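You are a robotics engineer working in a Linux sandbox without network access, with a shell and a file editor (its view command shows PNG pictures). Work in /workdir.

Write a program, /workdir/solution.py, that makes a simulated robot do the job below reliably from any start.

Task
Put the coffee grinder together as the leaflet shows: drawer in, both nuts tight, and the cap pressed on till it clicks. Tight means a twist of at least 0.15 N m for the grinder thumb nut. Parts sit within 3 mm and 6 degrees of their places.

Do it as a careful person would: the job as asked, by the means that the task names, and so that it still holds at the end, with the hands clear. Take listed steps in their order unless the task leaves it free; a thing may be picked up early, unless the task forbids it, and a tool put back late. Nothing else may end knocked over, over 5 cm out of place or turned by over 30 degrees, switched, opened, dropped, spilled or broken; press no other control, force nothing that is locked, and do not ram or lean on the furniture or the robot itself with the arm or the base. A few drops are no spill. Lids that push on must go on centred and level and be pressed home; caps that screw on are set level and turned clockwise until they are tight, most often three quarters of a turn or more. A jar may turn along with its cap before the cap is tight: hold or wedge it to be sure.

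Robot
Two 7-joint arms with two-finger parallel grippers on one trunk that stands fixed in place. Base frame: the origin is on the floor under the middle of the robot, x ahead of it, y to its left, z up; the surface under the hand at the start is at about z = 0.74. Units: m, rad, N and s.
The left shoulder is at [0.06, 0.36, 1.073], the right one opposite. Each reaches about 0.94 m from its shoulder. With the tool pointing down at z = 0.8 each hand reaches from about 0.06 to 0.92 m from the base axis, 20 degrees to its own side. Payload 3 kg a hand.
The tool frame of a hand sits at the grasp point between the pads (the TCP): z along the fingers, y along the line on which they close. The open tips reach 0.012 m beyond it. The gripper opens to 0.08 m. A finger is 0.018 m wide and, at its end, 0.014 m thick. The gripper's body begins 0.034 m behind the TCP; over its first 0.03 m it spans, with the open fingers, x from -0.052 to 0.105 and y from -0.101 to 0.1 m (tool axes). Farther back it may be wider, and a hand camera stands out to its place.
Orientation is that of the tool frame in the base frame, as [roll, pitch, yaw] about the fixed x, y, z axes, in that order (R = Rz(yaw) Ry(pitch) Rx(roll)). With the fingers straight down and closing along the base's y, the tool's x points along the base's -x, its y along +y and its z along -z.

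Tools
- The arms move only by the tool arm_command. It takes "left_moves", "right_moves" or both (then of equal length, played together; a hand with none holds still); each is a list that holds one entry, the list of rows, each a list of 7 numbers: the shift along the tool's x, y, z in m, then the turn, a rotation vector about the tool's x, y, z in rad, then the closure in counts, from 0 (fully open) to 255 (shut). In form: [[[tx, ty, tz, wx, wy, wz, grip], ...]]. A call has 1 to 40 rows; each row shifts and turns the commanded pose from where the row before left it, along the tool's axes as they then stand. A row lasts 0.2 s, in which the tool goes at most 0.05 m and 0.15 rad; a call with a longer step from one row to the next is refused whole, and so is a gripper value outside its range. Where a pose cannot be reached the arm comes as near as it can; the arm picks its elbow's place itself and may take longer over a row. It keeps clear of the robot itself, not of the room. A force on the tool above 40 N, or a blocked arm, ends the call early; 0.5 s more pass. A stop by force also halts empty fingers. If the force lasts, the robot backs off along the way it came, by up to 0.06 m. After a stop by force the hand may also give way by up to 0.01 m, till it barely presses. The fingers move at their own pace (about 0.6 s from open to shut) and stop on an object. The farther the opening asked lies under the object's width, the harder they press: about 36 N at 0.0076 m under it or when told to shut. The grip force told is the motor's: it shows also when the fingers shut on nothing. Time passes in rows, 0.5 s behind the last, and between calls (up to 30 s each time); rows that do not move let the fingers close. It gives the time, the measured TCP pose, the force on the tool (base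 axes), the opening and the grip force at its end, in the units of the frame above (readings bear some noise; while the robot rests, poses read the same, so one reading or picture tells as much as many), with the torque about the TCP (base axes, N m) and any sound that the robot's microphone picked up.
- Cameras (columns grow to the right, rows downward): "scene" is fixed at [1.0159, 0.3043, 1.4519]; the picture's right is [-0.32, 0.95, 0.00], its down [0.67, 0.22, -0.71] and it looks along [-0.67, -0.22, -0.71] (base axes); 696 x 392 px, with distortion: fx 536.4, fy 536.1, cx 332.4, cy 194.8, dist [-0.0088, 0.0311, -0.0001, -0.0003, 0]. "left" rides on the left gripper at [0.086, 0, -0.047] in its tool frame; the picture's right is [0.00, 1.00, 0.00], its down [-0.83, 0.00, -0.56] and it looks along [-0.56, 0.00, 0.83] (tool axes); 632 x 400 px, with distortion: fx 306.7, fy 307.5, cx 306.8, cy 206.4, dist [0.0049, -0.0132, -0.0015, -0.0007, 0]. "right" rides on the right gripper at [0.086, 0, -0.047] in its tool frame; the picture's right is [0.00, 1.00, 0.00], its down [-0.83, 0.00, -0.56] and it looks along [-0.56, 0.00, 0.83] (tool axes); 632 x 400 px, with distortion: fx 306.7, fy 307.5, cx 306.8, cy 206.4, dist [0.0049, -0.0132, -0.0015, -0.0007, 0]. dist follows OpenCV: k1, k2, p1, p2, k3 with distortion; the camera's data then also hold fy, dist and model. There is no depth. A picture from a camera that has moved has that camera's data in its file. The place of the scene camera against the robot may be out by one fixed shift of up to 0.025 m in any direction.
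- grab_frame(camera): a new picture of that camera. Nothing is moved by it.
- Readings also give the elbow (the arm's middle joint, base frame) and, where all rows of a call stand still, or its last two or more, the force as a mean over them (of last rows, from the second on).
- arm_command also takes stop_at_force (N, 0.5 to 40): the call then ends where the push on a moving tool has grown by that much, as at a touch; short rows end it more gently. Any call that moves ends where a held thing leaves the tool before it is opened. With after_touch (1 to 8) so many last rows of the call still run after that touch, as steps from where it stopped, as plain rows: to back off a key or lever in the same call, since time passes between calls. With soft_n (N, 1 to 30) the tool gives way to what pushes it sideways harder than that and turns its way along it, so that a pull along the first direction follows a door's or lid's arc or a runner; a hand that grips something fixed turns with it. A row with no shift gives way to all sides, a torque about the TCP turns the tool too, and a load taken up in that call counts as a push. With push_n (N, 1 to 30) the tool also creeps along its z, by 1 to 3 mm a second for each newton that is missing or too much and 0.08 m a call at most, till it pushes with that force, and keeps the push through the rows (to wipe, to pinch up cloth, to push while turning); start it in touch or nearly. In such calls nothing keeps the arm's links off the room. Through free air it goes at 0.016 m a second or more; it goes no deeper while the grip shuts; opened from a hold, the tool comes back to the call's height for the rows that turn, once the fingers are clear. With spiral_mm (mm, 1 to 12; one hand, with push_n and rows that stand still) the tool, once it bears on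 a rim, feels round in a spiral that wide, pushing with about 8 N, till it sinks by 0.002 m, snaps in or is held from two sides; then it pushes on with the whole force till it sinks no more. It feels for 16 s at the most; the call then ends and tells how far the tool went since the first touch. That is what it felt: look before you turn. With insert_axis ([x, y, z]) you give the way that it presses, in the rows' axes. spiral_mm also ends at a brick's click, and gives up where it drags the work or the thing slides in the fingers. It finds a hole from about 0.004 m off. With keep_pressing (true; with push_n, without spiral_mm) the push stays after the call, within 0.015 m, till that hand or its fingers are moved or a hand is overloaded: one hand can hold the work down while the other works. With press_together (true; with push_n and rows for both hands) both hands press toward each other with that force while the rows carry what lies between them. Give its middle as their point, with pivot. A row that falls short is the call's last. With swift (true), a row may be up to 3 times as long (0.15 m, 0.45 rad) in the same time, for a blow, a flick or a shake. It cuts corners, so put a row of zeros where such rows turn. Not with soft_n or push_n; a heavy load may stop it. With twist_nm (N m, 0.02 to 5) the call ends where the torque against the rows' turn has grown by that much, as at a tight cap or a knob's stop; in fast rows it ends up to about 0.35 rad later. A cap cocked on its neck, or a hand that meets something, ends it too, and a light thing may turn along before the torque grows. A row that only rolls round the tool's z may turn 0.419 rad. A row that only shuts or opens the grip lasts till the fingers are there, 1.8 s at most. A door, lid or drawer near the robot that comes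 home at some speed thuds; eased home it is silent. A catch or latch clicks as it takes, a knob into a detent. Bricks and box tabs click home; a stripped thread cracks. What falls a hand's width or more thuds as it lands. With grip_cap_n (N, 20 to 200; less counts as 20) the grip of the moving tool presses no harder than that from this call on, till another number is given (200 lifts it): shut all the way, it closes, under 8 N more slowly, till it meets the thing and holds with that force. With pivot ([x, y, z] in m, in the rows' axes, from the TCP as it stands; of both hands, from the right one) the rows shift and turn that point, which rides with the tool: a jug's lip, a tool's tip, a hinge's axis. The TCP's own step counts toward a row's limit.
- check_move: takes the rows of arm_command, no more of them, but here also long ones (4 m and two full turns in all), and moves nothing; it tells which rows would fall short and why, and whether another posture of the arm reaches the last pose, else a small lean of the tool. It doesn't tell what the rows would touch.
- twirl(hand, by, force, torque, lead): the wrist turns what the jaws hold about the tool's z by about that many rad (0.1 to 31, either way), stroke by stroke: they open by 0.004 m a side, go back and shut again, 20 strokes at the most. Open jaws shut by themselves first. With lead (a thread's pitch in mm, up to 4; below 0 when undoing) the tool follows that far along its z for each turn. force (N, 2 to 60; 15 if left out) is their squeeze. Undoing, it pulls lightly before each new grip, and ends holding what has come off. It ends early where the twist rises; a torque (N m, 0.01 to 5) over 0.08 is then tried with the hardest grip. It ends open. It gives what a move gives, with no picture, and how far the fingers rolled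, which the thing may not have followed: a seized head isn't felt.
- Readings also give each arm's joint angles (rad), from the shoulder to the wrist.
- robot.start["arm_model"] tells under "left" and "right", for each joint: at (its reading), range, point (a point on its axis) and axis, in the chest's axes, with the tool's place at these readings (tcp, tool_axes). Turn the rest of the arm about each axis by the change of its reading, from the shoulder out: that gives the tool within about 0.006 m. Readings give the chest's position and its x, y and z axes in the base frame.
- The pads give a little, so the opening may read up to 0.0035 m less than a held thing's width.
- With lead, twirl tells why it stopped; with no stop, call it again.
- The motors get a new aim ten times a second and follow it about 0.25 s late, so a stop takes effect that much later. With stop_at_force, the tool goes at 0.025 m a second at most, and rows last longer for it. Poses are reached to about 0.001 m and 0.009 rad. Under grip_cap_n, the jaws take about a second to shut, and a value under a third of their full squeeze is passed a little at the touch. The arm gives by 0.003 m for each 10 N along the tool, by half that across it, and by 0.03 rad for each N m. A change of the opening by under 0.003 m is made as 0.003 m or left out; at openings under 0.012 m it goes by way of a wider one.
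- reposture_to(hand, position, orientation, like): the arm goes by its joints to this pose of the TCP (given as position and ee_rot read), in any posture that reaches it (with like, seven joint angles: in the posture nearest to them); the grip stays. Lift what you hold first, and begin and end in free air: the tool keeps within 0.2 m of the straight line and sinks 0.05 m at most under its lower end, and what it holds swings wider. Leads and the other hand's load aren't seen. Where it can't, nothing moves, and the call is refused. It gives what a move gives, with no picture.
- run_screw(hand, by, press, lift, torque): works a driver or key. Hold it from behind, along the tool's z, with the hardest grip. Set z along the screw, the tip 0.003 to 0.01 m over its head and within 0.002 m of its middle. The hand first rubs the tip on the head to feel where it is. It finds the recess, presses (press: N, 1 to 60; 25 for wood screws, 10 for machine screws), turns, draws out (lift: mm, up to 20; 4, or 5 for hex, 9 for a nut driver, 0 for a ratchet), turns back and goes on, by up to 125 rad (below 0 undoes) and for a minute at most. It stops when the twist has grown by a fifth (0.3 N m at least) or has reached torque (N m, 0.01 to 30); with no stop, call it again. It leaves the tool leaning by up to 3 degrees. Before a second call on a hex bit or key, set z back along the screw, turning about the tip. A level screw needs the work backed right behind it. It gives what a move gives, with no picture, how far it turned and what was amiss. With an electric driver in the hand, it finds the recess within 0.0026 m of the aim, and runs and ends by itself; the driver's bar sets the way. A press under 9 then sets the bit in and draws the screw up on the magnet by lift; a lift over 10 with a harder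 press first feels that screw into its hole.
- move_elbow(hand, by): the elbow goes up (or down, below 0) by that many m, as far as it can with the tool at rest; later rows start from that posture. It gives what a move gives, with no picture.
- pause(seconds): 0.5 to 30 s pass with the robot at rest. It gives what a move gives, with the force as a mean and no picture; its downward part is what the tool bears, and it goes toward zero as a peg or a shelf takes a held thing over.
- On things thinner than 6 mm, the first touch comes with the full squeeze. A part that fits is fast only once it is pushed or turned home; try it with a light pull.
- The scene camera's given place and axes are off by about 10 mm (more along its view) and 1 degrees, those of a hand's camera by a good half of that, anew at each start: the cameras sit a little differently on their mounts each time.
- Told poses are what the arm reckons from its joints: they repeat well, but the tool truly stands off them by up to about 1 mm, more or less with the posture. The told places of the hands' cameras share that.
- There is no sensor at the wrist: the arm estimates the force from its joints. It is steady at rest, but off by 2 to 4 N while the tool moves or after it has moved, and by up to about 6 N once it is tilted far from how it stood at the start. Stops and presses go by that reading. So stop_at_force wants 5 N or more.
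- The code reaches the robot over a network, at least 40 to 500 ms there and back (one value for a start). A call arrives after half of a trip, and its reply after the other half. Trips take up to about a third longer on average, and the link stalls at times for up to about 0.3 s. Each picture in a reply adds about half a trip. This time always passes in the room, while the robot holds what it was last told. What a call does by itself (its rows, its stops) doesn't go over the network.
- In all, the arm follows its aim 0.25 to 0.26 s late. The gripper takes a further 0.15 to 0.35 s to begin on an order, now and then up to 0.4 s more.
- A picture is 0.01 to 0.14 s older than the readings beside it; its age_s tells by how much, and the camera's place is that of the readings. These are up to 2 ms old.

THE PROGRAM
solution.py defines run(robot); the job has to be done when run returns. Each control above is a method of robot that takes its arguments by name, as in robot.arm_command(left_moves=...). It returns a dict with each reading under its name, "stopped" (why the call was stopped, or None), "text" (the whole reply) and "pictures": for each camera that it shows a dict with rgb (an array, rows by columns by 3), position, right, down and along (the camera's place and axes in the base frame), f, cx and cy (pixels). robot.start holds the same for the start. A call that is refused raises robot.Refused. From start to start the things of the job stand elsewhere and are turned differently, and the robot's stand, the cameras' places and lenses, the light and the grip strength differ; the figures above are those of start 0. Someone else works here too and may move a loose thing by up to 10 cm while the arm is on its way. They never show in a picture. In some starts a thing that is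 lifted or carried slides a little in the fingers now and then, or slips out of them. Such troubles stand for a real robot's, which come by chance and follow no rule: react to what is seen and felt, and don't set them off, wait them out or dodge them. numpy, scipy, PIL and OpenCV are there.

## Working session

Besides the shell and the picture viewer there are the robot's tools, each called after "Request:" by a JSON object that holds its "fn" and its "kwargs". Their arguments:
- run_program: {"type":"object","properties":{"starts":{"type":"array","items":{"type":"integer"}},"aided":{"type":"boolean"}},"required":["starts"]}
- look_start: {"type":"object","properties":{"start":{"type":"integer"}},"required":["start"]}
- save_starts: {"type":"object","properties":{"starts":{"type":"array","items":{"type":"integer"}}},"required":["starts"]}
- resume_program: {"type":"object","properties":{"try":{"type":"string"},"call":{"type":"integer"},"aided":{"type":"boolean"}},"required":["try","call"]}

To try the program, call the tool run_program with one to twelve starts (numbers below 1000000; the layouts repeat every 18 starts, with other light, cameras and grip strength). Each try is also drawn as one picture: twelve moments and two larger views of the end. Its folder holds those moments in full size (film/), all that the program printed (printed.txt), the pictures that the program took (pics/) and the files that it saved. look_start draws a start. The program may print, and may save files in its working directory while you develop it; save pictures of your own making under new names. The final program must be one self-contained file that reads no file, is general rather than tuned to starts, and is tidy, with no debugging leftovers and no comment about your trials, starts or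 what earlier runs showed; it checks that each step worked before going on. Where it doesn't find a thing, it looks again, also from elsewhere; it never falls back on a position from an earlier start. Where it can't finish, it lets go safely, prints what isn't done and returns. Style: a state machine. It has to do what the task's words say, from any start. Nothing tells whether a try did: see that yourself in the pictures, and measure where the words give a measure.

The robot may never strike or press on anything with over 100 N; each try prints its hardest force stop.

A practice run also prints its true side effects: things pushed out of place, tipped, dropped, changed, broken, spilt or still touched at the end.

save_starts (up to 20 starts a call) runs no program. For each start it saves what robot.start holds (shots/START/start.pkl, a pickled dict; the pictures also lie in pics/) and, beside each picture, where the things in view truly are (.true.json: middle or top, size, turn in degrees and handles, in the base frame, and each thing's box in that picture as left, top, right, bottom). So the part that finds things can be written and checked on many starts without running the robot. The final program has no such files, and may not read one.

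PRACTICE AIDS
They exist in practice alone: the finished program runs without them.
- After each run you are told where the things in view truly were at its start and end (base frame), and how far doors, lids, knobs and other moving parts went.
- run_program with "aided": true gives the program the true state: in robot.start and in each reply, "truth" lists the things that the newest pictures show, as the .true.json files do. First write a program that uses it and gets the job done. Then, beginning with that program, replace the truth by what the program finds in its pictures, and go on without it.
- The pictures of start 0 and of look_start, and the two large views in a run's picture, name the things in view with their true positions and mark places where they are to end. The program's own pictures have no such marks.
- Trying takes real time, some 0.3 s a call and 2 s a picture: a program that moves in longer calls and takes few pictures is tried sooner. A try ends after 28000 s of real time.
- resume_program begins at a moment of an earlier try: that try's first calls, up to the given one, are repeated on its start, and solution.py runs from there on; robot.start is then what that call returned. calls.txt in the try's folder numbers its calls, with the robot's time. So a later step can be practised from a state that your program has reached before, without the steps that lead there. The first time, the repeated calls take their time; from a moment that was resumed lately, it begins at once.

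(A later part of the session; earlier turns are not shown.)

```bash
cd /workdir; cat src/g_job.py | head -330
```

```text
# ---------------------------------------------------------------------------------------------
# The job
# ---------------------------------------------------------------------------------------------

# Survey pictures: the camera's x and y (m), the tool's heading and tilt (degrees).
SURVEY = {
    'right': ((0.30, -0.24, 0, 20), (0.45, 0.05, -50, 15), (0.55, -0.05, 90, 15),
              (0.76, -0.12, 150, 10)),
    'left': ((0.42, 0.2, -90, 15), (0.42, -0.12, -90, 20), (0.66, 0.14, -90, 15),
             (0.70, 0.0, -150, 10), (0.59, 0.02, 0, 10), (0.36, -0.15, 10, 15), (0.33, 0.08, 0, 20)),
}
SURVEY_HEIGHT = TABLE + 0.31
IN_HAND = leeway((0.6, 0.4, 0.15), (0.1, 0.5, 0.1))
SLID = leeway((0.6, 0.4, 1), (0.1, 2, 0.1))
# Ways in which a part may have slid in the fingers: down (mm), and round between them (degrees).
SLIDES = ((2.5, 0), (5, 0), (8, 0), (0, 6), (0, -6), (0, 12), (0, -12), (3, 8), (3, -8))
ON_SEAT = leeway((0.4, 0.4, 2), (1, 1.5, 3))
IN_SLOT = leeway((0.4, 3, 0.3), (0.2, 0.2, 0.5))
AS_GUIDE = leeway((1, 1, 0.15), (0.6, 0.6, 2))
TOUCH = 6               # N
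CAP_PRESS = 34          # N
TIGHT = 0.15            # N m
PITCH = 1 * MM
THREAD = 5.95 * MM      # a nut runs down this far before it begins to bear
TWIST_STEP = 0.18       # rad
TWISTS = 8              # the wrist's torque is noisy, and is taken as a mean over so many steps
CORNER = 0.15 * MM      # the jaws part by more than this as they slip over a corner of the knurl
PATIENCE = 9            # mishaps borne in one step
NOT_HOME = 'it is not home yet'


class Job:
    """The state machine. Each state is a method that returns the next state, or None at the end."""

    def __init__(self, robot):
        self.arms = [Arm(robot, 'left'), Arm(robot, 'right')]
        self.arm = None         # the arm at work; the other one is parked
        self.scene = None
        self.plan = None
        self.origin = None      # where the held part was taken from
        self.goal = None        # where it is to stand on the table, if it is not bound for its seat
        self.hold = None        # its pose in the tool frame
        self.retries = 0        # how often it was offered to its seat in vain
        self.agenda = None      # moves on the table that come first; None till they are planned
        self.on_seat = False    # this step's part was let go at its seat
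        self.fast = False       # and, if a nut or the cap, has come tight or clicked
        self.slack = 0.0        # how far a nut has yet to run down
        self.idle_twists = []   # what the wrist reads there while nothing resists it
        self.mishaps = []       # of this step

    def run(self, state=None):
        state = state or self.survey
        while state is not None:
            note('state', state.__name__, self)
            try:
                state = state()
            except Trouble as trouble:
                state = self.setback(str(trouble), self.recover)

    def setback(self, reason, remedy):
        """Tells of a mishap, and returns the state that deals with it as long as patience lasts."""
        print(f'{self.step.name}: {reason}')
        self.mishaps.append(reason)
        return remedy if len(self.mishaps) <= PATIENCE else self.give_up

    @property
    def done(self):
        return self.scene.fitted if self.scene else []

    @property
    def step(self):
        return STEPS[min(len(self.done), len(STEPS) - 1)]

    @property
    def kind(self):
        return kind_of(self.plan.name)

    @property
    def part(self):
        return self.scene.things[self.plan.name]

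    # -- moving -------------------------------------------------------------------------------

    def unhindered(self, stopped):
        if stopped:
            raise Trouble(f'the move was stopped: {stopped}')

    def go(self, poses):
        """A move that nothing should get in the way of."""
        self.unhindered(self.arm.follow(poses))

    def use(self, arm):
        """Parks the other arm and makes this one the arm at work."""
        if arm is not self.arm:
            if self.arm is not None:
                self.park()
            self.arm = arm

    def park(self):
        self.travel(tool_pose((0.35, self.arm.side * 0.62, 1.2), self.arm.side * 0.6))

    def travel(self, goal):
        """Takes the tool up, over everything on the way, and down to the goal."""
        arm = self.arm
        arm.raise_elbow()
        start = arm.aim
        way = np.array([start, *arm.swing(start, goal)])
        height = SURVEY_HEIGHT
        if self.scene is not None:
            points, held = np.vstack([HAND_CLOUD, finger_cloud(FULL_GAP), finger_cloud(0.03)]), []
            if self.hold is not None:
                points = np.vstack([points, place(self.hold, self.part.shape.cloud)])
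                held = [self.plan.name]
            points = carried(way, points)
            lacking = self.scene.relief(*held).under(points, 12 * MM) + 0.02 - points[..., 2]
            height = (way[:, 2, 3] + lacking.max(1)).max()
        ends = [raised(pose, max(height - pose[2, 3], 0)) for pose in (start, goal)]
        step = 0.015 if self.hold is not None and self.kind == 'case' else 0.045
        stages = [start, *[ends[0]] * 2, *arm.swing(*ends), ends[1], goal]
        self.go([p for a, b in zip(stages, stages[1:]) for p in straight(a, b, step, 3.2 * step)])

    def feel(self, goal, step=4 * MM, force=TOUCH):
        """Moves to the goal till it touches something; returns how far short of it it ends."""
        arm = self.arm
        way = unit(goal[:3, 3] - arm.aim[:3, 3])
        offset = arm.aim[:3, 3] - arm.tool[:3, 3]
        stopped = arm.follow(straight(arm.aim, goal, step), stop_at_force=force)
        short = (goal[:3, 3] - offset - arm.tool[:3, 3]) @ way
        note('feel', short, stopped, arm)
        return short

    def rise(self, height):
        return self.feel(raised(self.arm.aim, height), 5 * MM, 8)

    def height(self):
        """How high the held part's foot is above the case's (mm)."""
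        return ((self.arm.tool @ self.hold)[2, 3] - self.scene.case.position[2]) / MM

    def enter(self, goal, mouth, guide):
        """Takes the held part down to the goal, past the mouth of its guide. If it stands on the
        rim, it is pushed a little harder, and then feels for the hole in a spiral."""
        arm, scene = self.arm, self.scene
        for force in (TOUCH, 1.5 * TOUCH):
            self.feel(goal, 1.5 * MM, force)
            note('entered', self.height())
            if self.height() < mouth - 2.5:
                return
        down = [float(value) for value in -arm.aim[2, :3]]
        arm.follow([arm.aim] * 2, push_n=7, spiral_mm=3, insert_axis=down)
        arm.aim = arm.tool
        note('grope', self.height())
        if self.height() > mouth - 2.5:
            raise Trouble(f'the {self.kind} does not go on to its guide')
        dragged = (arm.tool @ self.hold - self.seat(guide))[:3, 3] * [1, 1, 0]
        if norm(dragged) > 2 * MM and not scene.track('case', [arm.look()]):
            scene.move('case', shifted(scene.case.pose, dragged))
        self.take_aim()

    def holds_part(self):
        return -4.5 * MM < self.arm.gap - self.plan.grip.width * MM < 2 * MM

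    def check_hold(self):
        if not self.holds_part():
            raise Trouble(f'the {self.kind} is not in the fingers')

    def let_go(self, room=8):
        self.arm.set_gap(self.plan.grip.opening(room))
        self.part.pose = self.arm.tool @ self.hold
        self.hold = None

    # -- looking ------------------------------------------------------------------------------

    def look_round(self, arm):
        self.use(arm)
        arm.ask_gap(FULL_GAP)
        aside = place(level((0, 0, 0), 2.4 * len(self.mishaps)), np.array([0.025, 0, 0]))
        views = []
        for x, y, heading, tilt in SURVEY[arm.name]:
            spot = (x, y, SURVEY_HEIGHT) + aside * bool(self.mishaps)
            pose = tool_pose(spot, *np.radians([heading, tilt]))
            self.travel(shifted(pose, -pose[:3, :3] @ CAMERA * [1, 1, 0]))
            views.append(arm.look())
        return views

    def look_at(self, point, height):
        """Pictures of a point from this high above the table, from two sides."""
        headings = np.radians(np.arange(0, 360, 20))
        ahead = (TABLE + height - point[2]) * 0.25 - CAMERA[0]
        poses = np.array([level((*point[:2], TABLE + height), heading)
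                          @ tool_pose((-ahead, 0, 0), 0, 0.25) for heading in headings])
        relief = self.scene.relief(*([] if self.hold is None else [self.plan.name]))
        costs = arm_costs(self.arm, poses, relief) + hand_costs(poses, (FULL_GAP,), relief, relief)
        views = []
        while len(views) < 2 and np.isfinite(costs.min()):
            self.travel(poses[costs.argmin()])
            views.append(self.arm.look())
            if self.hold is not None:
                views[-1].foreground.append(Body(self.part.shape, views[-1].tool @ self.hold))
            costs[abs(wrap(headings - headings[costs.argmin()])) < 1.5] = np.inf
        if not views:
            raise Trouble('there is no place to look from')
        return views

    def sight(self):
        """Takes a picture, and measures in it how the held part sits in the fingers."""
        self.check_hold()
        view, part, scenery = self.arm.look(), self.part, self.scene.bodies()
        pads = view.tool @ pose_of((0, 0, PAD_MIDDLE * MM))
        in_pads = inverse(pads) @ view.tool @ self.hold
        part.pose = pads @ in_pads
        refine([part], [view], scenery, IN_HAND, (1.5, 1, 0.7), pads)
        fits = [(merit(part, [view], scenery), part.pose)]
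        for sunk, swung in SLIDES if fits[0][0] < 0.85 else ():
            part.pose = raised(pads @ pose_of(turn=(0, np.radians(swung), 0)) @ in_pads, -sunk * MM)
            refine([part], [view], scenery, SLID, (2.5, 1.5, 1, 0.7), pads)
            swung = norm(turn_of(inverse(pads @ in_pads) @ part.pose))
            fits.append((merit(part, [view], scenery) - 0.06 - 0.7 * swung, part.pose))
        _, part.pose = best_of(fits)
        hold = inverse(view.tool) @ part.pose
        note('held', self.plan.name, part, [view], merit(part, [view], scenery), inverse(self.hold) @ hold)
        self.hold = hold
        return view

    def take_aim(self, guide='case'):
        """Measures the held part, the case and the guide in one picture."""
        scene, views = self.scene, [self.sight()]
        if not scene.track('case', views):
            raise Trouble('the case is not where it was')
        if guide != 'case':
            score, pose = scene.fit(guide, views, scene.things[guide].pose, AS_GUIDE, (2, 1.2, 0.7))
            if score > 0.5:
                scene.move(guide, pose)

    def seat(self, guide='case'):
        """Where the part of this step belongs, lined up with the top of its guide."""
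        case = self.scene.case
        seat = level(place(case.pose, self.step.pose[:3, 3]), yaw_of(case.pose))
        if guide != 'case':
            body = self.scene.things[guide]
            seat[:2, 3] = place(body.pose, body.shape.solids[0].corners[:, 1].max() * UP)[:2]
        return seat

    def tool_for(self, pose):
        """The tool pose that brings the held part to this pose."""
        return pose @ self.plan.put_turn @ inverse(self.hold)

    def find_on_seat(self, views):
        """Fits this step's part at its seat or short of it; False if the views don't show it."""
        scene, step = self.scene, self.step
        self.part.pose = scene.case.pose @ step.resting
        if not scene.track('case', views):
            raise Trouble('the case is not where it was')
        way, doubt, most = (UP, ON_SEAT, 18) if step.mouths else (np.array([0, -1, 0]), IN_SLOT, 60)
        fits = []
        for short in range(0, most, 3):
            pose = scene.case.pose @ shifted(step.resting, short * MM * way)
            score, pose = scene.fit(step.name, views, pose, doubt, (2.5, 1.5, 0.8))
            fits.append((score - 0.005 * min(short, 15), pose))
        score, self.part.pose = best_of(fits)
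        return score > CONVINCING

    def seated(self):
        """Whether this step's part was last seen as near to its place as it has to be."""
        off = inverse(self.scene.case.pose @ self.step.resting) @ self.part.pose
        note('check', self.step.name, self.fast, off)
        turn = np.degrees(turn_of(off))
        return (norm(off[:3, 3]) < 2.8 * MM and norm(turn[:2]) < 6
                and (abs(turn[2]) < 4 or not self.part.shape.period))

    # -- states -------------------------------------------------------------------------------

    def survey(self):
        """Looks over the whole table with both hands' cameras."""
        if self.arm is None:
            for self.arm in self.arms[::-1]:
                self.go([raised(self.arm.aim, max(SURVEY_HEIGHT + 0.03 - self.arm.aim[2, 3], 0))])
        arms = self.arms[::-1] if self.scene is None else self.by_readiness()
        views = [view for arm in arms for view in self.look_round(arm)]
        if self.scene is None:
            self.scene = Scene(views)
        else:
            self.scene.take_stock(views)
        self.agenda = None
        return self.choose

    def by_readiness(self):
        return sorted(self.arms, key=lambda arm: arm is not self.arm)

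    def choose(self):
        """Plans the next move: one on the table that makes room, or this step's part to its seat."""
        scene, step, arms = self.scene, self.step, self.by_readiness()
        self.plan, self.goal, self.retries, self.on_seat, self.fast = None, None, 0, False, False
        if 'case' not in scene.things:
            raise Trouble('the case was not found')
        if step.name not in scene.things:
            scene.strays.add(kind_of(step.name))
            raise Trouble('it was not found')
        if self.agenda is None:
            self.agenda = [] if self.done else plan_workplace(scene, arms)
        foreseen = bool(self.agenda)
        if foreseen:
            name, self.goal = self.agenda.pop(0)
            self.plan = plan_table_move(name, scene.things, scene.ground, self.goal, arms)
        else:
            self.plan, self.goal = plan_next(step, scene, arms)
        if self.plan is None:
            raise Trouble('no way was found to take it to its seat')
        if self.goal is None or foreseen:
            return self.pick
        return self.setback('it has to be set right on the table first', self.pick)

    def pick(self):
        """Lines the open fingers up on the part by sight, grips it and lifts it."""
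        plan, scene, arm = self.plan, self.scene, self.plan.arm
        self.use(arm)
        before, shape = self.part.pose, self.part.shape

        def standing():
            part = self.part
            yaw = yaw_of(part.pose if part.shape.period else before)
            return level(part.position, yaw) @ plan.pick_turn

        arm.ask_gap(plan.grip.opening(14))
        self.travel(raised(standing() @ plan.grasp, HOVER))
        for _ in range(3):
            views, last = [arm.look()], self.part.position
            if not scene.find_near(plan.name, views, 0.03):
                raise Trouble(f'the {self.kind} is not where it was')
```

```bash
cd /workdir; cat src/g_job.py | tail -n +331
```

```text
            note('shift', (self.part.position - last) * 1e3)
            if self.part.shape is not shape:
                return self.setback(f'the {self.kind} lies otherwise than it seemed', self.choose)
            if norm(self.part.position - before[:3, 3]) > 7 * MM:
                raise Trouble(f'the {self.kind} has moved')
            if norm(self.part.position - last) < 2 * MM:
                break
        grasp = standing() @ plan.grasp
        clear = self.part.cloud[:, 2].max() + 0.02 - grasp[2, 3]
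        self.go([raised(grasp, np.clip(clear, 0.02, HOVER - 0.01))])
        if self.feel(grasp, 5 * MM) > 2 * MM:
            raise Trouble(f'the fingers met something on the way to the {self.kind}')
        views.append(arm.look())
        if not scene.track(plan.name, views):
            raise Trouble(f'the {self.kind} is not between the fingers')
        miss = (inverse(arm.aim) @ standing() @ plan.grasp)[:3, 3]
        note('miss', miss)
        if norm(miss) > 1.5 * MM:
            self.feel(standing() @ plan.grasp)
        arm.set_gap(0)
        self.origin = standing()
        self.hold = inverse(arm.look().tool) @ self.origin
        self.hold[1, 3] = inverse(plan.grasp)[1, 3]
        self.check_hold()
        self.go(straight(arm.aim, raised(arm.aim, 0.02), 0.007))
        return self.delivery()

    def delivery(self):
        if self.goal is not None:
            return self.set_down
        return self.slide_in if self.kind == 'drawer' else self.insert

    def set_down(self):
        """Stands the held thing on the table."""
        self.travel(self.tool_for(raised(self.goal, 0.03)))
        self.sight()
        if self.feel(self.tool_for(raised(self.goal, 0.004)), 5 * MM) > 8 * MM:
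            raise Trouble(f'something is in the way of the {self.kind}')
        self.feel(self.tool_for(raised(self.goal, -0.001)), 2 * MM)
        self.let_go()
        part = self.part
        part.pose = self.goal @ self.plan.put_turn
        if part.pose[2, 2] < 0.9:       # it had fallen, and has been tipped back
            pose = part.pose @ part.shape.lie
            part.shape, part.pose = SHAPES[self.kind], level((*pose[:2, 3], TABLE), yaw_of(pose))
        self.go([raised(self.arm.aim, HOVER)])
        if not self.scene.find_near(self.plan.name, [self.arm.look()], 0.03):
            raise Trouble(f'the {self.kind} is not where it was set down')
        return self.survey if self.retries else self.choose

    def slide_in(self):
        """Slides the drawer into the case, as far as the fingers can hold it."""
        def drawer_at(out, lift=DRAWER_LIFT):
            return self.tool_for(self.seat() @ pose_of((0, -out, lift)))

        self.travel(drawer_at(-0.07, 0.15))      # from lower down, the drawer hides the case
        self.take_aim()
        self.travel(drawer_at(DRAWER_OUT, 0.03))
        if self.feel(drawer_at(DRAWER_OUT), 5 * MM) > 2 * MM:
            raise Trouble('the drawer met something before the case')
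        self.sight()
        self.feel(drawer_at(DRAWER_OUT - 3 * MM))
        if self.feel(drawer_at(drawer_stop(self.plan.grasp))) > 3 * MM:
            self.feel(drawer_at(DRAWER_OUT))
            raise Trouble('the drawer does not go into the case')
        self.let_go()
        self.on_seat = True
        self.go([raised(self.arm.aim, HOVER)])
        return self.push_drawer

    def push_drawer(self):
        """Pushes the drawer home by its knob, with shut fingers."""
        seat = self.seat()
        out = -place(inverse(seat), self.part.position)[1]
        cost, arm, push = plan_push(seat, out, self.scene.relief('drawer'), self.by_readiness())
        if not np.isfinite(cost):
            raise Trouble('there is no room to push the drawer')

        def fingers_at(out, height=0.0):
            return seat @ pose_of((0, -out, height)) @ push

        self.use(arm)
        arm.ask_gap(0)
        self.travel(fingers_at(out + PUSH_ROOM, HOVER))
        if self.feel(fingers_at(out + PUSH_ROOM), 5 * MM) > 5 * MM:
            raise Trouble('the fingers met something before the drawer')
        self.feel(fingers_at(4 * MM))
        self.feel(fingers_at(-2 * MM), 1 * MM, 5)
        self.go([fingers_at(0.015), fingers_at(0.015, HOVER)])
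        arm.set_gap(FULL_GAP)
        return self.check

    def insert(self):
        """Lowers the held part over or into each of its guides, and on to its seat."""
        step, scene = self.step, self.scene

        def part_at(height):
            return self.tool_for(raised(self.seat(guide), (height - step.seat[2]) * MM))

        mouth, guide = step.mouths[0]
        self.arm.heard = ''
        tallest = max(scene.things[name].cloud[:, 2].max() for name in ['case', *self.done])
        self.travel(part_at(max(mouth + 30, (tallest - TABLE) / MM + 12)))
        self.take_aim(guide)
        end = step.seat[2] + self.plan.drop / MM
        for mouth, guide in step.mouths:
            if self.height() < mouth - 3:
                continue
            if self.feel(part_at(mouth + 5), 5 * MM) > 2 * MM:
                raise Trouble(f'the {self.kind} met something above its seat')
            self.take_aim('case' if guide == 'spindle' else guide)
            self.feel(part_at(mouth + 1.5), 2 * MM)
            self.enter(part_at(max(mouth - 6, end)), mouth, guide)
        if self.kind == 'cap':
            self.press_down()
        elif self.kind != 'nut':
            self.feel(raised(self.arm.aim, (end - self.height()) * MM))
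            if self.height() > end + 2:
                raise Trouble(f'the {self.kind} sticks above its seat')
        if self.kind == 'bridge':   # its play is taken up against the crank's pull on the spindle
            self.feel(shifted(self.arm.aim, -1.6 * MM * scene.case.pose[:3, 0]), 1 * MM)
        self.check_hold()
        self.let_go(6.5)
        self.on_seat = True
        if self.kind == 'nut':
            self.slack, self.idle_twists = THREAD, []
            return self.run_down
        self.rise(0.03)
        return self.check

    def press_down(self):
        """Presses straight down on the cap, listening for its click, and eases off again."""
        arm = self.arm
        self.feel(raised(arm.aim, -0.024), 1.5 * MM, CAP_PRESS)
        self.fast = 'snap' in arm.heard or 'click' in arm.heard
        note('pressed', self.fast, arm.heard)
        self.go([arm.tool])

    def press_cap(self):
        """Presses the cap home with shut fingers."""
        arm, relief = self.arm, self.scene.relief()
        top = place(self.part.pose, 16 * MM * UP) + 12 * MM * UP
        tools = np.array([tool_pose(top, heading) for heading in np.radians(np.arange(0, 360, 15))])
        tool = tools[(arm_costs(arm, tools, relief) + hand_costs(
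            raised(tools, 2 * MM), (0,), relief, relief)).argmin()]
        arm.ask_gap(0)
        self.travel(raised(tool, 0.02))
        self.feel(raised(tool, -4 * MM), 2 * MM)
        self.press_down()
        self.rise(0.03)
        arm.set_gap(GRIPS['cap'].opening(14))
        return self.check

    def wrist_round(self):
        """Tool poses on the seated nut, in clockwise order, through which the wrist can roll."""
        arm, point = self.arm, place(self.seat(), 16 * MM * UP)
        bearing = arm.polar(tool_pose(point))[0]
        rolls = np.arange(*arm.limits[6] + [0.4, -0.4], TWIST_STEP)[::-arm.side]
        tools = np.array([tool_pose(point, bearing + arm.side * roll) for roll in rolls])
        relief = self.scene.relief('case', self.plan.name, *self.done)
        costs = arm_costs(arm, tools, relief) + hand_costs(tools, (0.04,), relief, relief)
        runs = np.flatnonzero(np.diff(np.r_[0, np.isfinite(costs), 0])).reshape(-1, 2)
        if not len(runs) or np.diff(runs).max() < 3:
            raise Trouble('there is no room to turn the nut')
        return tools[slice(*runs[np.diff(runs).argmax()])]

    def regrip(self, tool, gap):
        """Lets go of the nut and rolls back to this pose; the next move takes it at this gap."""
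        arm = self.arm
        arm.ask_gap(GRIPS['nut'].opening(6.5))
        if norm(arm.tool[:3, 3] - tool[:3, 3]) > 6 * MM:
            self.travel(raised(tool, 0.03))
            if self.feel(tool) > 2 * MM:
                raise Trouble('the fingers met something on the way to the nut')
        else:
            self.unhindered(arm.roll(arm.side * (arm.polar(arm.aim)[2] - arm.polar(tool)[2])))
        self.idle_twists.append(arm.read('moment')[2])
        arm.aim = arm.tool
        self.go([tool])
        arm.ask_gap(gap)

    def run_down(self):
        """Spins the nut down its stud in long strokes, with a grip that slips before it harms."""
        arm, tools = self.arm, self.wrist_round()
        count = int(np.ceil(2 * np.pi * self.slack / PITCH / (TWIST_STEP * (len(tools) - 1))))
        advance = self.slack / max(count, 1)
        for _ in range(count):
            self.regrip(raised(tools[0], self.slack), GRIPS['nut'].opening(-3))
            self.unhindered(arm.roll(2 * np.pi * advance / PITCH, 0.7 * advance))
            self.check_hold()
            self.slack -= advance
            self.idle_twists.append(arm.read('moment')[2])
            note('stroke', arm.tool[:3, 3] * 1e3, arm.read('wrist_force'), arm.read('moment') * 100, arm.read('grip_force'))
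        return self.tighten

    def case_turned(self):
        """How far the case has gone round clockwise with the nut since it was last seen."""
        scene, stud, views = self.scene, self.seat(), [self.arm.look()]
        fits = []
        for turn in np.arange(4) * TWIST_STEP / 3:
            pose = stud @ level((0, 0, 0), -turn) @ inverse(self.step.pose)
            score, pose = scene.fit('case', views, pose, STANDING, (2.5, 1.5, 0.8))
            fits.append((score - 0.3 * turn, pose))
        score, pose = best_of(fits)
        turn = wrap(yaw_of(stud) - yaw_of(pose)) if score > CONVINCING else 0
        if turn > np.radians(2):
            scene.move('case', pose)
        return turn

    def tighten(self):
        """Twists the nut with the hardest grip, a little at a time and with the case in view, till
        the wrist feels it bear, it takes the case along, or the knurl forces the jaws apart."""
        arm, tools = self.arm, self.wrist_round()
        count = min(TWISTS, len(tools) - 1)
        cameras = carried(tools, CAMERA[None])[count // 2:count // 2 - count, 0]
        start = tools[norm(cameras - self.scene.case.position).argmax()]
        twists, corners = [], 0
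        while not self.fast and len(twists) < 4 * TWISTS:
            if len(twists) % count == 0:
                self.regrip(start, 0)
            gap = arm.gap
            self.unhindered(arm.roll(TWIST_STEP))
            self.check_hold()
            twists.append(arm.read('moment')[2] - np.mean(self.idle_twists))
            corners += arm.gap > gap + CORNER
            turned = self.case_turned()
            self.fast = (sum(twists[-TWISTS:]) > TWISTS * TIGHT or turned > np.radians(2)
                         or corners >= 3)
            note('twist', round(twists[-1], 2), round(np.degrees(turned), 1), corners, round(arm.gap * 1e3, 1), arm.read('grip_force'))
        arm.ask_gap(GRIPS['nut'].opening(14))
        self.go([arm.aim])
        self.rise(0.03)
        return self.check

    def check(self):
        """Makes sure by sight that this step's part sits where it belongs."""
        scene, step, views = self.scene, self.step, [self.arm.look()]
        if not (self.find_on_seat(views) and self.seated()):
            views += self.look_at(place(self.seat(), self.part.shape.middle), 0.24)
            if not self.find_on_seat(views):
                self.on_seat = False
                scene.strays.add(self.kind)
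                raise Trouble('it is not at its seat')
        unproven = self.kind in ('nut', 'cap') and not self.fast
        if not self.seated() or unproven and self.mishaps.count(NOT_HOME) < 2:
            return self.setback(NOT_HOME, self.amend)
        if unproven:
            print(f'{step.name}: it sits at its seat, but gave no sign of being fast')
        self.part.pose = scene.case.pose @ step.resting
        scene.fitted.append(step.name)
        self.mishaps, self.on_seat = [], False
        for arm in self.arms:
            arm.shunned.clear()
        return self.choose if len(self.done) < len(STEPS) else self.finish

    def amend(self):
        """Goes at a part again that is at its seat but not home."""
        above = self.part.position[2] - self.seat()[2, 3]
        self.slack, self.fast = np.clip(above - PITCH, max(self.slack, 0), THREAD), False
        ways = {'drawer': self.push_drawer, 'nut': self.run_down, 'cap': self.press_cap}
        return ways.get(self.kind, self.choose)

    def get_clear(self):
        """Lifts the hand straight up, with the part if it is still held and comes along."""
        if self.hold is not None and not self.holds_part():
            self.let_go(14)
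            self.on_seat = self.goal is None and norm((self.part.pose - self.seat())[:2, 3]) < 0.04
            self.scene.strays |= {self.kind} - {'case'}
        elif self.hold is None and self.on_seat and self.holds_part():
            self.arm.set_gap(self.plan.grip.opening(8))
        if self.rise(0.05) > 0.02 and self.hold is not None:
            self.let_go()
            self.on_seat = self.goal is None
            self.rise(0.05)

    def recover(self):
        """Gets clear after a mishap and looks again before going on."""
        self.arm.shunned.append(self.arm.tool)
        self.get_clear()
        if self.hold is None and not self.on_seat:
            return self.survey
        if self.goal is not None:
            self.goal, self.plan.put_turn, self.retries = self.origin, np.eye(4), 1
            return self.set_down
        before = self.scene.case.pose
        found = self.scene.find_near('case', self.look_at(self.scene.case.middle, 0.33), 0.11)
        if self.hold is None:
            self.on_seat = found
            return self.check if found else self.survey
        self.retries += 1
        if not found or self.retries > 2 or norm(self.scene.case.position - before[:3, 3]) > 0.01:
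            self.goal, self.plan.put_turn = self.origin, np.eye(4)
        return self.delivery()

    def give_up(self):
        """Puts back what is held, takes the hands clear and tells what is left undone."""
        print('Not done:', ', '.join(step.name for step in STEPS[len(self.done):]))
        with contextlib.suppress(Trouble):
            self.get_clear()
            if self.hold is not None:
                self.goal, self.plan.put_turn = self.origin, np.eye(4)
                self.set_down()
        if self.hold is not None:
            with contextlib.suppress(Trouble):
                self.feel(raised(self.arm.aim, TABLE - self.arm.aim[2, 3]), 5 * MM)
                self.let_go()
        return self.finish

    def finish(self):
        with contextlib.suppress(Trouble):
            self.park()


def run(robot):
    Job(robot).run()
```

```bash
cd /workdir; cat src/d_arm.py src/e_scene.py
```

```text
# ---------------------------------------------------------------------------------------------
# The arms
# ---------------------------------------------------------------------------------------------

FULL_GAP = 0.08
FINGERS_DOWN = pose_of(turn=(0, np.pi, 0))


def tool_pose(position, heading=0.0, tilt=0.0):
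    """Fingers down, turned about the vertical, then tilted so that the camera's side rises."""
    return level(position, heading) @ FINGERS_DOWN @ pose_of(turn=(0, tilt, 0))


def heading_of(tool):
    return np.arctan2(-tool[..., 0, 1], tool[..., 1, 1])


def straight(start, goal, step=0.045, turn_step=0.13):
    """Poses along the straight way from start (left out) to goal."""
    turn = turn_of(inverse(start) @ goal)
    shift = goal[:3, 3] - start[:3, 3]
    count = int(np.ceil(max(norm(shift) / step, norm(turn) / turn_step, 1e-6)))
    return [shifted(start, share * shift) @ pose_of(turn=share * turn)
            for share in np.arange(1, count + 1) / count]


class Arm:
    """One arm: its kinematics, the pose last asked of it, its fingers and its camera."""

    def __init__(self, robot, name):
        self.robot, self.name = robot, name
        self.side = 1 if name == 'left' else -1
        self.reading = robot.start
        model = robot.start['arm_model'][name]
        chest = pose_of(robot.start['chest position'])
        chest[:3, :3] = np.transpose(robot.start['chest axes'])
        self.home, self.limits = np.array(model['at']), np.array(model['range'])
        self.pivots = place(chest, np.array(model['point']))
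        self.axes = unit(np.array(model['axis']) @ chest[:3, :3].T)
        self.twists = np.zeros((7, 4, 4))
        self.twists[:, :3, :3] = np.cross(np.eye(3), self.axes[:, None])
        self.twists[:, :3, 3] = np.cross(self.pivots, self.axes)
        self.home_tool = chest @ pose_of(
            model['tcp'], Rotation.from_matrix(np.transpose(model['tool_axes'])).as_rotvec())
        self.shoulder = self.pivots[0]
        self.shunned = []       # tool poses at which something went wrong
        self.eye = Eye()
        self.aim = self.tool
        self.closure = 0
        self.heard = ''

    def read(self, quantity):
        return np.array(self.reading[f'{self.name}_{quantity}'], float)

    @property
    def tool(self):
        turn = Rotation.from_euler('xyz', self.read('ee_rot')).as_rotvec()
        return pose_of(self.read('position'), turn)

    @property
    def gap(self):
        return float(self.read('finger_gap'))

    def forward(self, joints):
        """Tool poses, joint pivots and joint axes for rows of joint angles."""
        angles = (joints - self.home).T[..., None, None]
        twists = self.twists[:, None]
        links = np.eye(4) + np.sin(angles) * twists + (1 - np.cos(angles)) * (twists @ twists)
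        chain = np.stack(list(itertools.accumulate(links, np.matmul)), 1)
        pivots = (chain[..., :3, :3] @ self.pivots[..., None])[..., 0] + chain[..., :3, 3]
        axes = (chain[..., :3, :3] @ self.axes[..., None])[..., 0]
        return chain[:, -1] @ self.home_tool, pivots, axes

    def polar(self, tools):
        """Bearing and distance of the wrist from the shoulder, and the wrist's roll."""
        wrist = tools[..., :2, 3] - 0.2 * tools[..., :2, 2] - self.shoulder[:2]
        bearing = np.arctan2(wrist[..., 1], wrist[..., 0])
        middle = self.limits[6].mean()
        return bearing, norm(wrist), middle + wrap(self.side * (heading_of(tools) - bearing) - middle)

    def solve(self, tools):
        """Elbow-up joint angles for tool poses, and their room to the joints' limits."""
        bearing, _, roll = self.polar(tools)
        joints = np.tile([0, 0, 0, 2.0, 0, 1.1, 0], (len(tools), 1))
        joints[:, 0], joints[:, 6] = -self.side * bearing, roll
        for _ in range(22):
            reached, pivots, axes = self.forward(joints)
            turn = Rotation.from_matrix(tools[:, :3, :3] @ reached[:, :3, :3].transpose(0, 2, 1))
            error = np.c_[tools[:, :3, 3] - reached[:, :3, 3], 0.3 * turn.as_rotvec()]
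            if norm(error).max() < 0.5 * MM:
                break
            slopes = np.dstack([np.cross(axes, reached[:, None, :3, 3] - pivots), 0.3 * axes])
            step = error * np.minimum(1, 0.06 / np.maximum(norm(error), 1e-9))[:, None]
            square = slopes.transpose(0, 2, 1) @ slopes + 2e-4 * np.eye(6)
            joints += (slopes @ np.linalg.solve(square, step[..., None]))[..., 0]
        room = np.minimum(joints - self.limits[:, 0], self.limits[:, 1] - joints).min(1)
        room = np.minimum(room, joints[:, 3] - 0.6)
        return joints, np.where(norm(error) < MM, room, -1)

    def swing(self, start, goal):
        """Poses from start to goal on an arc about the shoulder, rolling the way the wrist can."""
        ends = np.array([start, goal])
        bearing, distance, roll = self.polar(ends)
        headings = bearing + self.side * roll
        leans = [level((0, 0, 0), -heading) @ end for heading, end in zip(headings, ends)]
        lean = turn_of(inverse(leans[0]) @ leans[1])
        length = norm(goal[:3, 3] - start[:3, 3]) + 0.2 * norm(lean) + 0.05 * abs(np.diff(bearing)[0])
        turning = np.hypot(np.diff(headings)[0], norm(lean))
        poses = []
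        for share in spread(0, 1, 1 / max(length / 0.04, turning / 0.13, 1))[1:]:
            mix = np.array([1 - share, share])
            pose = level((0, 0, 0), mix @ headings) @ leans[0] @ pose_of(turn=share * lean)
            out = mix @ distance * np.array([np.cos(mix @ bearing), np.sin(mix @ bearing)])
            pose[:3, 3] = [*(self.shoulder[:2] + out + 0.2 * pose[:2, 2]), mix @ ends[:, 2, 3]]
            poses.append(pose)
        return poses

    def call(self, control, **options):
        """Works one of the robot's controls. Returns why it was stopped, or None."""
        try:
            self.reading = getattr(self.robot, control)(**options)
        except self.robot.Refused as refusal:
            raise Trouble(f'{control} was refused: {refusal}') from None
        self.heard += str(self.reading.get('heard') or '')
        return self.reading['stopped']

    def play(self, steps, **options):
        """Moves the tool by these steps, each in its own axes. Returns why it stopped, or None."""
        for first in range(0, len(steps), 40):
            batch = steps[first:first + 40]
            rows = [[*map(float, s[:3, 3]), *map(float, turn_of(s)), self.closure] for s in batch]
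            stopped = self.call('arm_command', **{self.name + '_moves': [rows]}, **options)
            self.aim = functools.reduce(np.matmul, batch, self.aim)
            off = inverse(self.aim) @ self.tool
            if stopped or norm(off[:3, 3]) > 0.012 or norm(turn_of(off)) > 0.12:
                self.aim = self.tool
                return stopped or 'the arm fell short'
        return None

    def follow(self, poses, **options):
        """Takes the tool through these poses. Returns why it was stopped, or None."""
        stages = [self.aim]
        for pose in poses:
            stages += straight(stages[-1], pose, 0.049, 0.148)
        return self.play([inverse(a) @ b for a, b in zip(stages, stages[1:])], **options)

    def roll(self, angle, advance=0.0):
        """Sets the fingers as asked, then rolls the tool about its z while it advances along it."""
        count = int(abs(angle) / 0.4) + 1
        step = pose_of((0, 0, advance / count), (0, 0, angle / count))
        return self.play([np.eye(4)] + [step] * count)

    def raise_elbow(self):
        """Brings the elbow back on top if it has wandered aside, as the plans take it to be there."""
        _, (pivots,), _ = self.forward(self.read('joint angles')[None])
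        aside = (pivots[3] - self.shoulder) @ unit(np.cross(UP, pivots[4] - self.shoulder))
        if abs(aside) > 0.035:
            with contextlib.suppress(Trouble):
                self.call('move_elbow', hand=self.name, by=0.15)
            note('elbow', round(aside, 3), self.read('joint angles'), (self.tool[:3, 3] - self.aim[:3, 3]) * 1e3, self.reading['t'])

    def ask_gap(self, gap):
        """Sets the opening that the next move takes the fingers to."""
        self.closure = int(np.clip(round(255 * (1 - gap / FULL_GAP)), 0, 255))

    def set_gap(self, gap, **options):
        self.ask_gap(gap)
        self.follow([self.aim], **options)

    def look(self):
        """Takes a picture; later moves are reckoned from the pose that it tells."""
        picture = self.robot.grab_frame(camera=self.name)['pictures'][self.name]
        view = View(self.eye, picture, self.tool, self.gap)
        self.aim = view.tool
        return view


# ---------------------------------------------------------------------------------------------
# What is known of the table
# ---------------------------------------------------------------------------------------------

# The things in the order in which they are searched for, the most striking first.
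THINGS = ('case', 'hopper', 'drawer', 'bridge', 'block', 'spindle', 'crank', 'ring', 'cap',
          'spacer', 'nut 1', 'nut 2')
REST_HEIGHT, BLOCK_FLOOR = 12 * MM, 6 * MM
STANDING = leeway((30, 30, 0.15), (0.05, 0.05, 30))
ON_TABLE = leeway((30, 30, 0.05), (0.02, 0.02, 30))
CONVINCING = 0.36       # the least merit at which a thing counts as seen
SURE = 0.62             # from this merit on, no better match is looked for


def merit(body, views, scenery):
    """How sure it is that the body is where its pose says (0 to 1)."""
    edges, paint, count = agreement(body, views, scenery)
    return edges * paint * min(1.0, count / 20)


def best_of(fits):
    return max(fits, key=lambda fit: fit[0])


class Relief:
    """The height of whatever stands on the table, on a grid."""

    CELL, CORNER, SIZE = 1.5 * MM, (0.05, -0.64), (680, 760)

    def __init__(self, heights):
        self.heights = heights
        self.widened = {}

    @classmethod
    def points(cls):
        axes = [corner + cls.CELL * np.arange(size) for corner, size in zip(cls.CORNER, cls.SIZE)]
        return grid(*axes, [TABLE])[:, :, 0]

    @classmethod
    def cells(cls, points):
        return tuple(((points[..., i] - corner) / cls.CELL + 0.5).astype(np.int32).clip(0, size - 1)
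                     for i, (corner, size) in enumerate(zip(cls.CORNER, cls.SIZE)))

    def plus(self, bodies):
        heights = self.heights.copy()
        for body in bodies:
            cloud = body.cloud
            np.maximum.at(heights, self.cells(cloud), cloud[:, 2].astype(np.float32))
        return Relief(heights)

    def under(self, points, margin):
        """The greatest height within the margin of each point."""
        if margin not in self.widened:
            self.widened[margin] = cv2.dilate(self.heights, disc(margin))
        rows, columns = self.cells(points)
        return self.widened[margin].take(rows * self.SIZE[1] + columns)


def disc(radius):
    return cv2.getStructuringElement(cv2.MORPH_ELLIPSE, (2 * round(radius / Relief.CELL) + 1,) * 2)


class Scene:
    """The things found so far, the parts already fitted, and the bare table between them."""

    def __init__(self, views):
        self.leaflet = find_leaflet(calibrate(views), views)
        self.things = {}
        self.fitted = []
        self.strays = set()     # kinds of parts that were dropped or missed, and may lie anyhow
        self.ground = None      # relief of the leaflet and of things that are no part of the job
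        self.table = None       # where on the relief's grid the table top is
        balance_white(views, [self.leaflet])
        for _ in range(2):      # the things found serve to calibrate the cameras further
            self.take_stock(views)
            found = self.bodies('rest')
            refine(found, views, self.bodies(), ON_TABLE, (3, 2.5, 1.5, 1), mounts=True)

    @property
    def case(self):
        return self.things['case']

    def bodies(self, *left_out):
        return [body for name, body in self.things.items() if name not in left_out]

    def relief(self, *left_out):
        return self.ground.plus(self.bodies(*left_out))

    def behind_leaflet(self, points):
        """Points in a level frame at the leaflet's foot, with y counted backward."""
        foot = level(self.leaflet.position, yaw_of(self.leaflet.pose))
        return place(inverse(foot), points) * [1, -1, 1]

    def riders(self, name):
        """The fitted parts that go wherever this thing goes."""
        return self.fitted if name == 'case' else []

    def take_stock(self, views):
        """Finds anew everything that is not fitted to the case."""
        sweep = Sweep(views, WORK_AREA, [self.leaflet])
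        before, self.things = self.things, {}
        for name in sorted(THINGS, key=lambda name: kind_of(name) in self.strays):
            heights = (REST_HEIGHT, 0) if name == 'bridge' else (0,)
            if kind_of(name) in self.strays and 'case' in self.things:
                heights += (PLATE_TOP * MM,)
            _, body = (0, None) if name in self.fitted else self.search(name, sweep, 6, heights)
            if body is not None:
                self.things[name] = body
                for step in STEPS[:len(self.riders(name))]:
                    shape = SHAPES[kind_of(step.name)]
                    self.things[step.name] = Body(shape, body.pose @ step.resting)
        bridge = self.things.get('bridge')
        if bridge is not None and abs(bridge.position[2] - TABLE - REST_HEIGHT) < 4 * MM:
            self.things['rest'] = Body(SHAPES['rest'], raised(bridge.pose, -REST_HEIGHT))
        elif 'rest' in before:
            self.things['rest'] = before['rest']
        self.map_table(views)

    def search(self, name, sweep, count, heights):
        """The merit and the body of the best match of a loose thing in the sweep, or 0 and None."""
        kind, fits = kind_of(name), [(0, None)]
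        shapes = [SHAPES[kind], *[s for s in FALLEN if s.kind == kind and kind in self.strays]]
        for shape in shapes:
            seen = assembly(len(self.fitted)) if name == 'case' else shape
            poses = [pose for height in heights for pose in sweep.best_poses(
                Body(seen, level((TABLE + height) * UP)), self.vacant(name, sweep, height), count)]
            if shape is SHAPES['spindle'] and 'block' in self.things:
                poses.insert(0, raised(self.things['block'].pose, BLOCK_FLOOR))
            if name == 'case':      # its front and back look much alike
                poses = [pose @ level((0, 0, 0), turn) for pose in poses[:2] for turn in (0, np.pi)]
            score, pose = self.weigh(name, seen, poses, sweep.views)
            if 0.25 < score < SURE:     # it may have settled on the wrong one of two parallel edges
                poses = [pose @ pose_of(side * 4 * MM * axis)
                         for axis in np.eye(3)[:2] for side in (-1, 1)]
                score, pose = best_of([(score, pose), self.weigh(name, seen, poses, sweep.views)])
            if score > CONVINCING:
                fits.append((score, Body(shape, pose)))
        return best_of(fits)

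    def vacant(self, name, sweep, height):
        """Where in the sweep the thing could be, at this height above the table."""
        if height > 0.05 and 'case' in self.things:
            off = abs(place(inverse(self.case.pose), sweep.points)[..., :2])
            return (off.max(-1) < 0.062) & (norm(off) > 0.025)
        others = self.bodies(name, 'rest', *self.riders(name))
        taken = cKDTree(np.vstack([self.leaflet.position, *[b.cloud[::3] for b in others]])[:, :2])
        free = np.isinf(taken.query(sweep.points[..., :2], distance_upper_bound=5 * MM)[0])
        behind = self.behind_leaflet(sweep.points)
        return free & ((abs(behind[..., 0]) > 0.21) | (behind[..., 1] < 0))

    def weigh(self, name, shape, poses, views):
        """Fits the shape from each of these poses in turn; returns the best merit and its pose."""
        scenery, fits = [self.leaflet, *self.bodies(name, *self.riders(name))], [(0, None)]
        for pose in poses:
            body = Body(shape, pose)
            refine([body], views, scenery)
            score = merit(body, views, scenery)
            note('search', name, body, views, score)
            fits.append((score, raised(body.pose, pose[2, 3] - body.position[2])))
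            if score > SURE and name != 'case':
                break
        return best_of(fits)

    def map_table(self, views):
        """Notes where the table top is, and what stands on it besides the job's things."""
        points = Relief.points()
        coarse = points[::3, ::3].reshape(-1, 3)
        scenery = [self.leaflet, *self.bodies()]
        bare, seen = np.zeros(len(coarse)), np.zeros(len(coarse))
        for view in views:
            sees = view.sees(coarse, scenery)
            if sees.any():
                colours = np.vstack([view.colours(p) for p in np.array_split(coarse[sees], 4)])
                greyish = colours.max(1) < 1.3 * colours.min(1)
                bare[sees] += greyish & (abs(colours.mean(1) - 0.85) < 0.55)
                seen += sees
        masks = np.uint8([bare > 0.5 * seen, (bare < 0.25 * seen) & (seen > 1)])
        bare, other = (cv2.resize(mask.reshape(len(points[::3]), -1), points.shape[1::-1])
                       for mask in masks)
        bare = cv2.morphologyEx(bare, cv2.MORPH_OPEN, disc(6 * MM))
        count, patches = cv2.connectedComponents(bare)
        largest = patches == 1 + np.bincount(patches.ravel(), minlength=2)[1:].argmax()
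        self.table = np.zeros(bare.shape, np.uint8)
        if count > 1:
            cv2.fillConvexPoly(self.table, cv2.convexHull(cv2.findNonZero(np.uint8(largest))), 1)
        flat = Relief(np.full(bare.shape, TABLE, np.float32))
        known = flat.plus(self.bodies()).under(points, 12 * MM) > TABLE + MM
        clutter = other & cv2.erode(self.table, disc(9 * MM)) & ~known
        clutter = cv2.morphologyEx(clutter, cv2.MORPH_OPEN, disc(3 * MM))
        behind = self.behind_leaflet(points)
        top = self.leaflet.cloud[:, 2].max() - TABLE
        slope = np.clip(behind[..., 1] * self.leaflet.pose[2, 2] / self.leaflet.pose[2, 1], 0, top)
        slope *= abs(behind[..., 0]) < np.where(behind[..., 1] < 0.16, 0.215, 0.35)
        self.ground = Relief((TABLE + np.maximum(slope, 0.025 * clutter)).astype(np.float32))

    def fit(self, name, views, pose, doubt, reaches):
        """Fits a thing to the views, beginning at this pose; returns its merit and its pose."""
        body, scenery = Body(self.things[name].shape, pose), self.bodies(name)
        refine([body], views, scenery, doubt, reaches)
        score = merit(body, views, scenery)
        note('fit', name, body, views, score)
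        return score, body.pose

    def find_near(self, name, views, reach):
        """Looks for a loose thing within reach of where it was; False if it isn't there."""
        known = self.things[name]
        upright = level(known.position, yaw_of(known.pose))
        score, pose = self.fit(name, views, upright, FLAT, (4, 2.5, 1.5, 1))
        if kind_of(name) in self.strays or score < 0.55 and name != 'spindle':
            span = reach + known.shape.radius
            area = [(centre - span, centre + span) for centre in known.middle[:2]]
            other, body = self.search(name, Sweep(views, area), 3, [known.position[2] - TABLE])
            if other > score + 0.03:
                score, pose, known.shape = other, body.pose, body.shape
        if score > CONVINCING:
            self.move(name, pose)
        return score > CONVINCING

    def track(self, name, views):
        """Fits a standing thing to close views; False if they don't bear it out."""
        known = self.things[name]
        upright = level(known.position, yaw_of(known.pose))
        score, pose = self.fit(name, views, upright, STANDING, (2.5, 1.5, 0.8))
        if score > CONVINCING:
            self.move(name, pose)
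        return score > CONVINCING

    def move(self, name, pose):
        change = pose @ inverse(self.things[name].pose)
        for part in [name, *self.riders(name)]:
            self.things[part].pose = change @ self.things[part].pose
```

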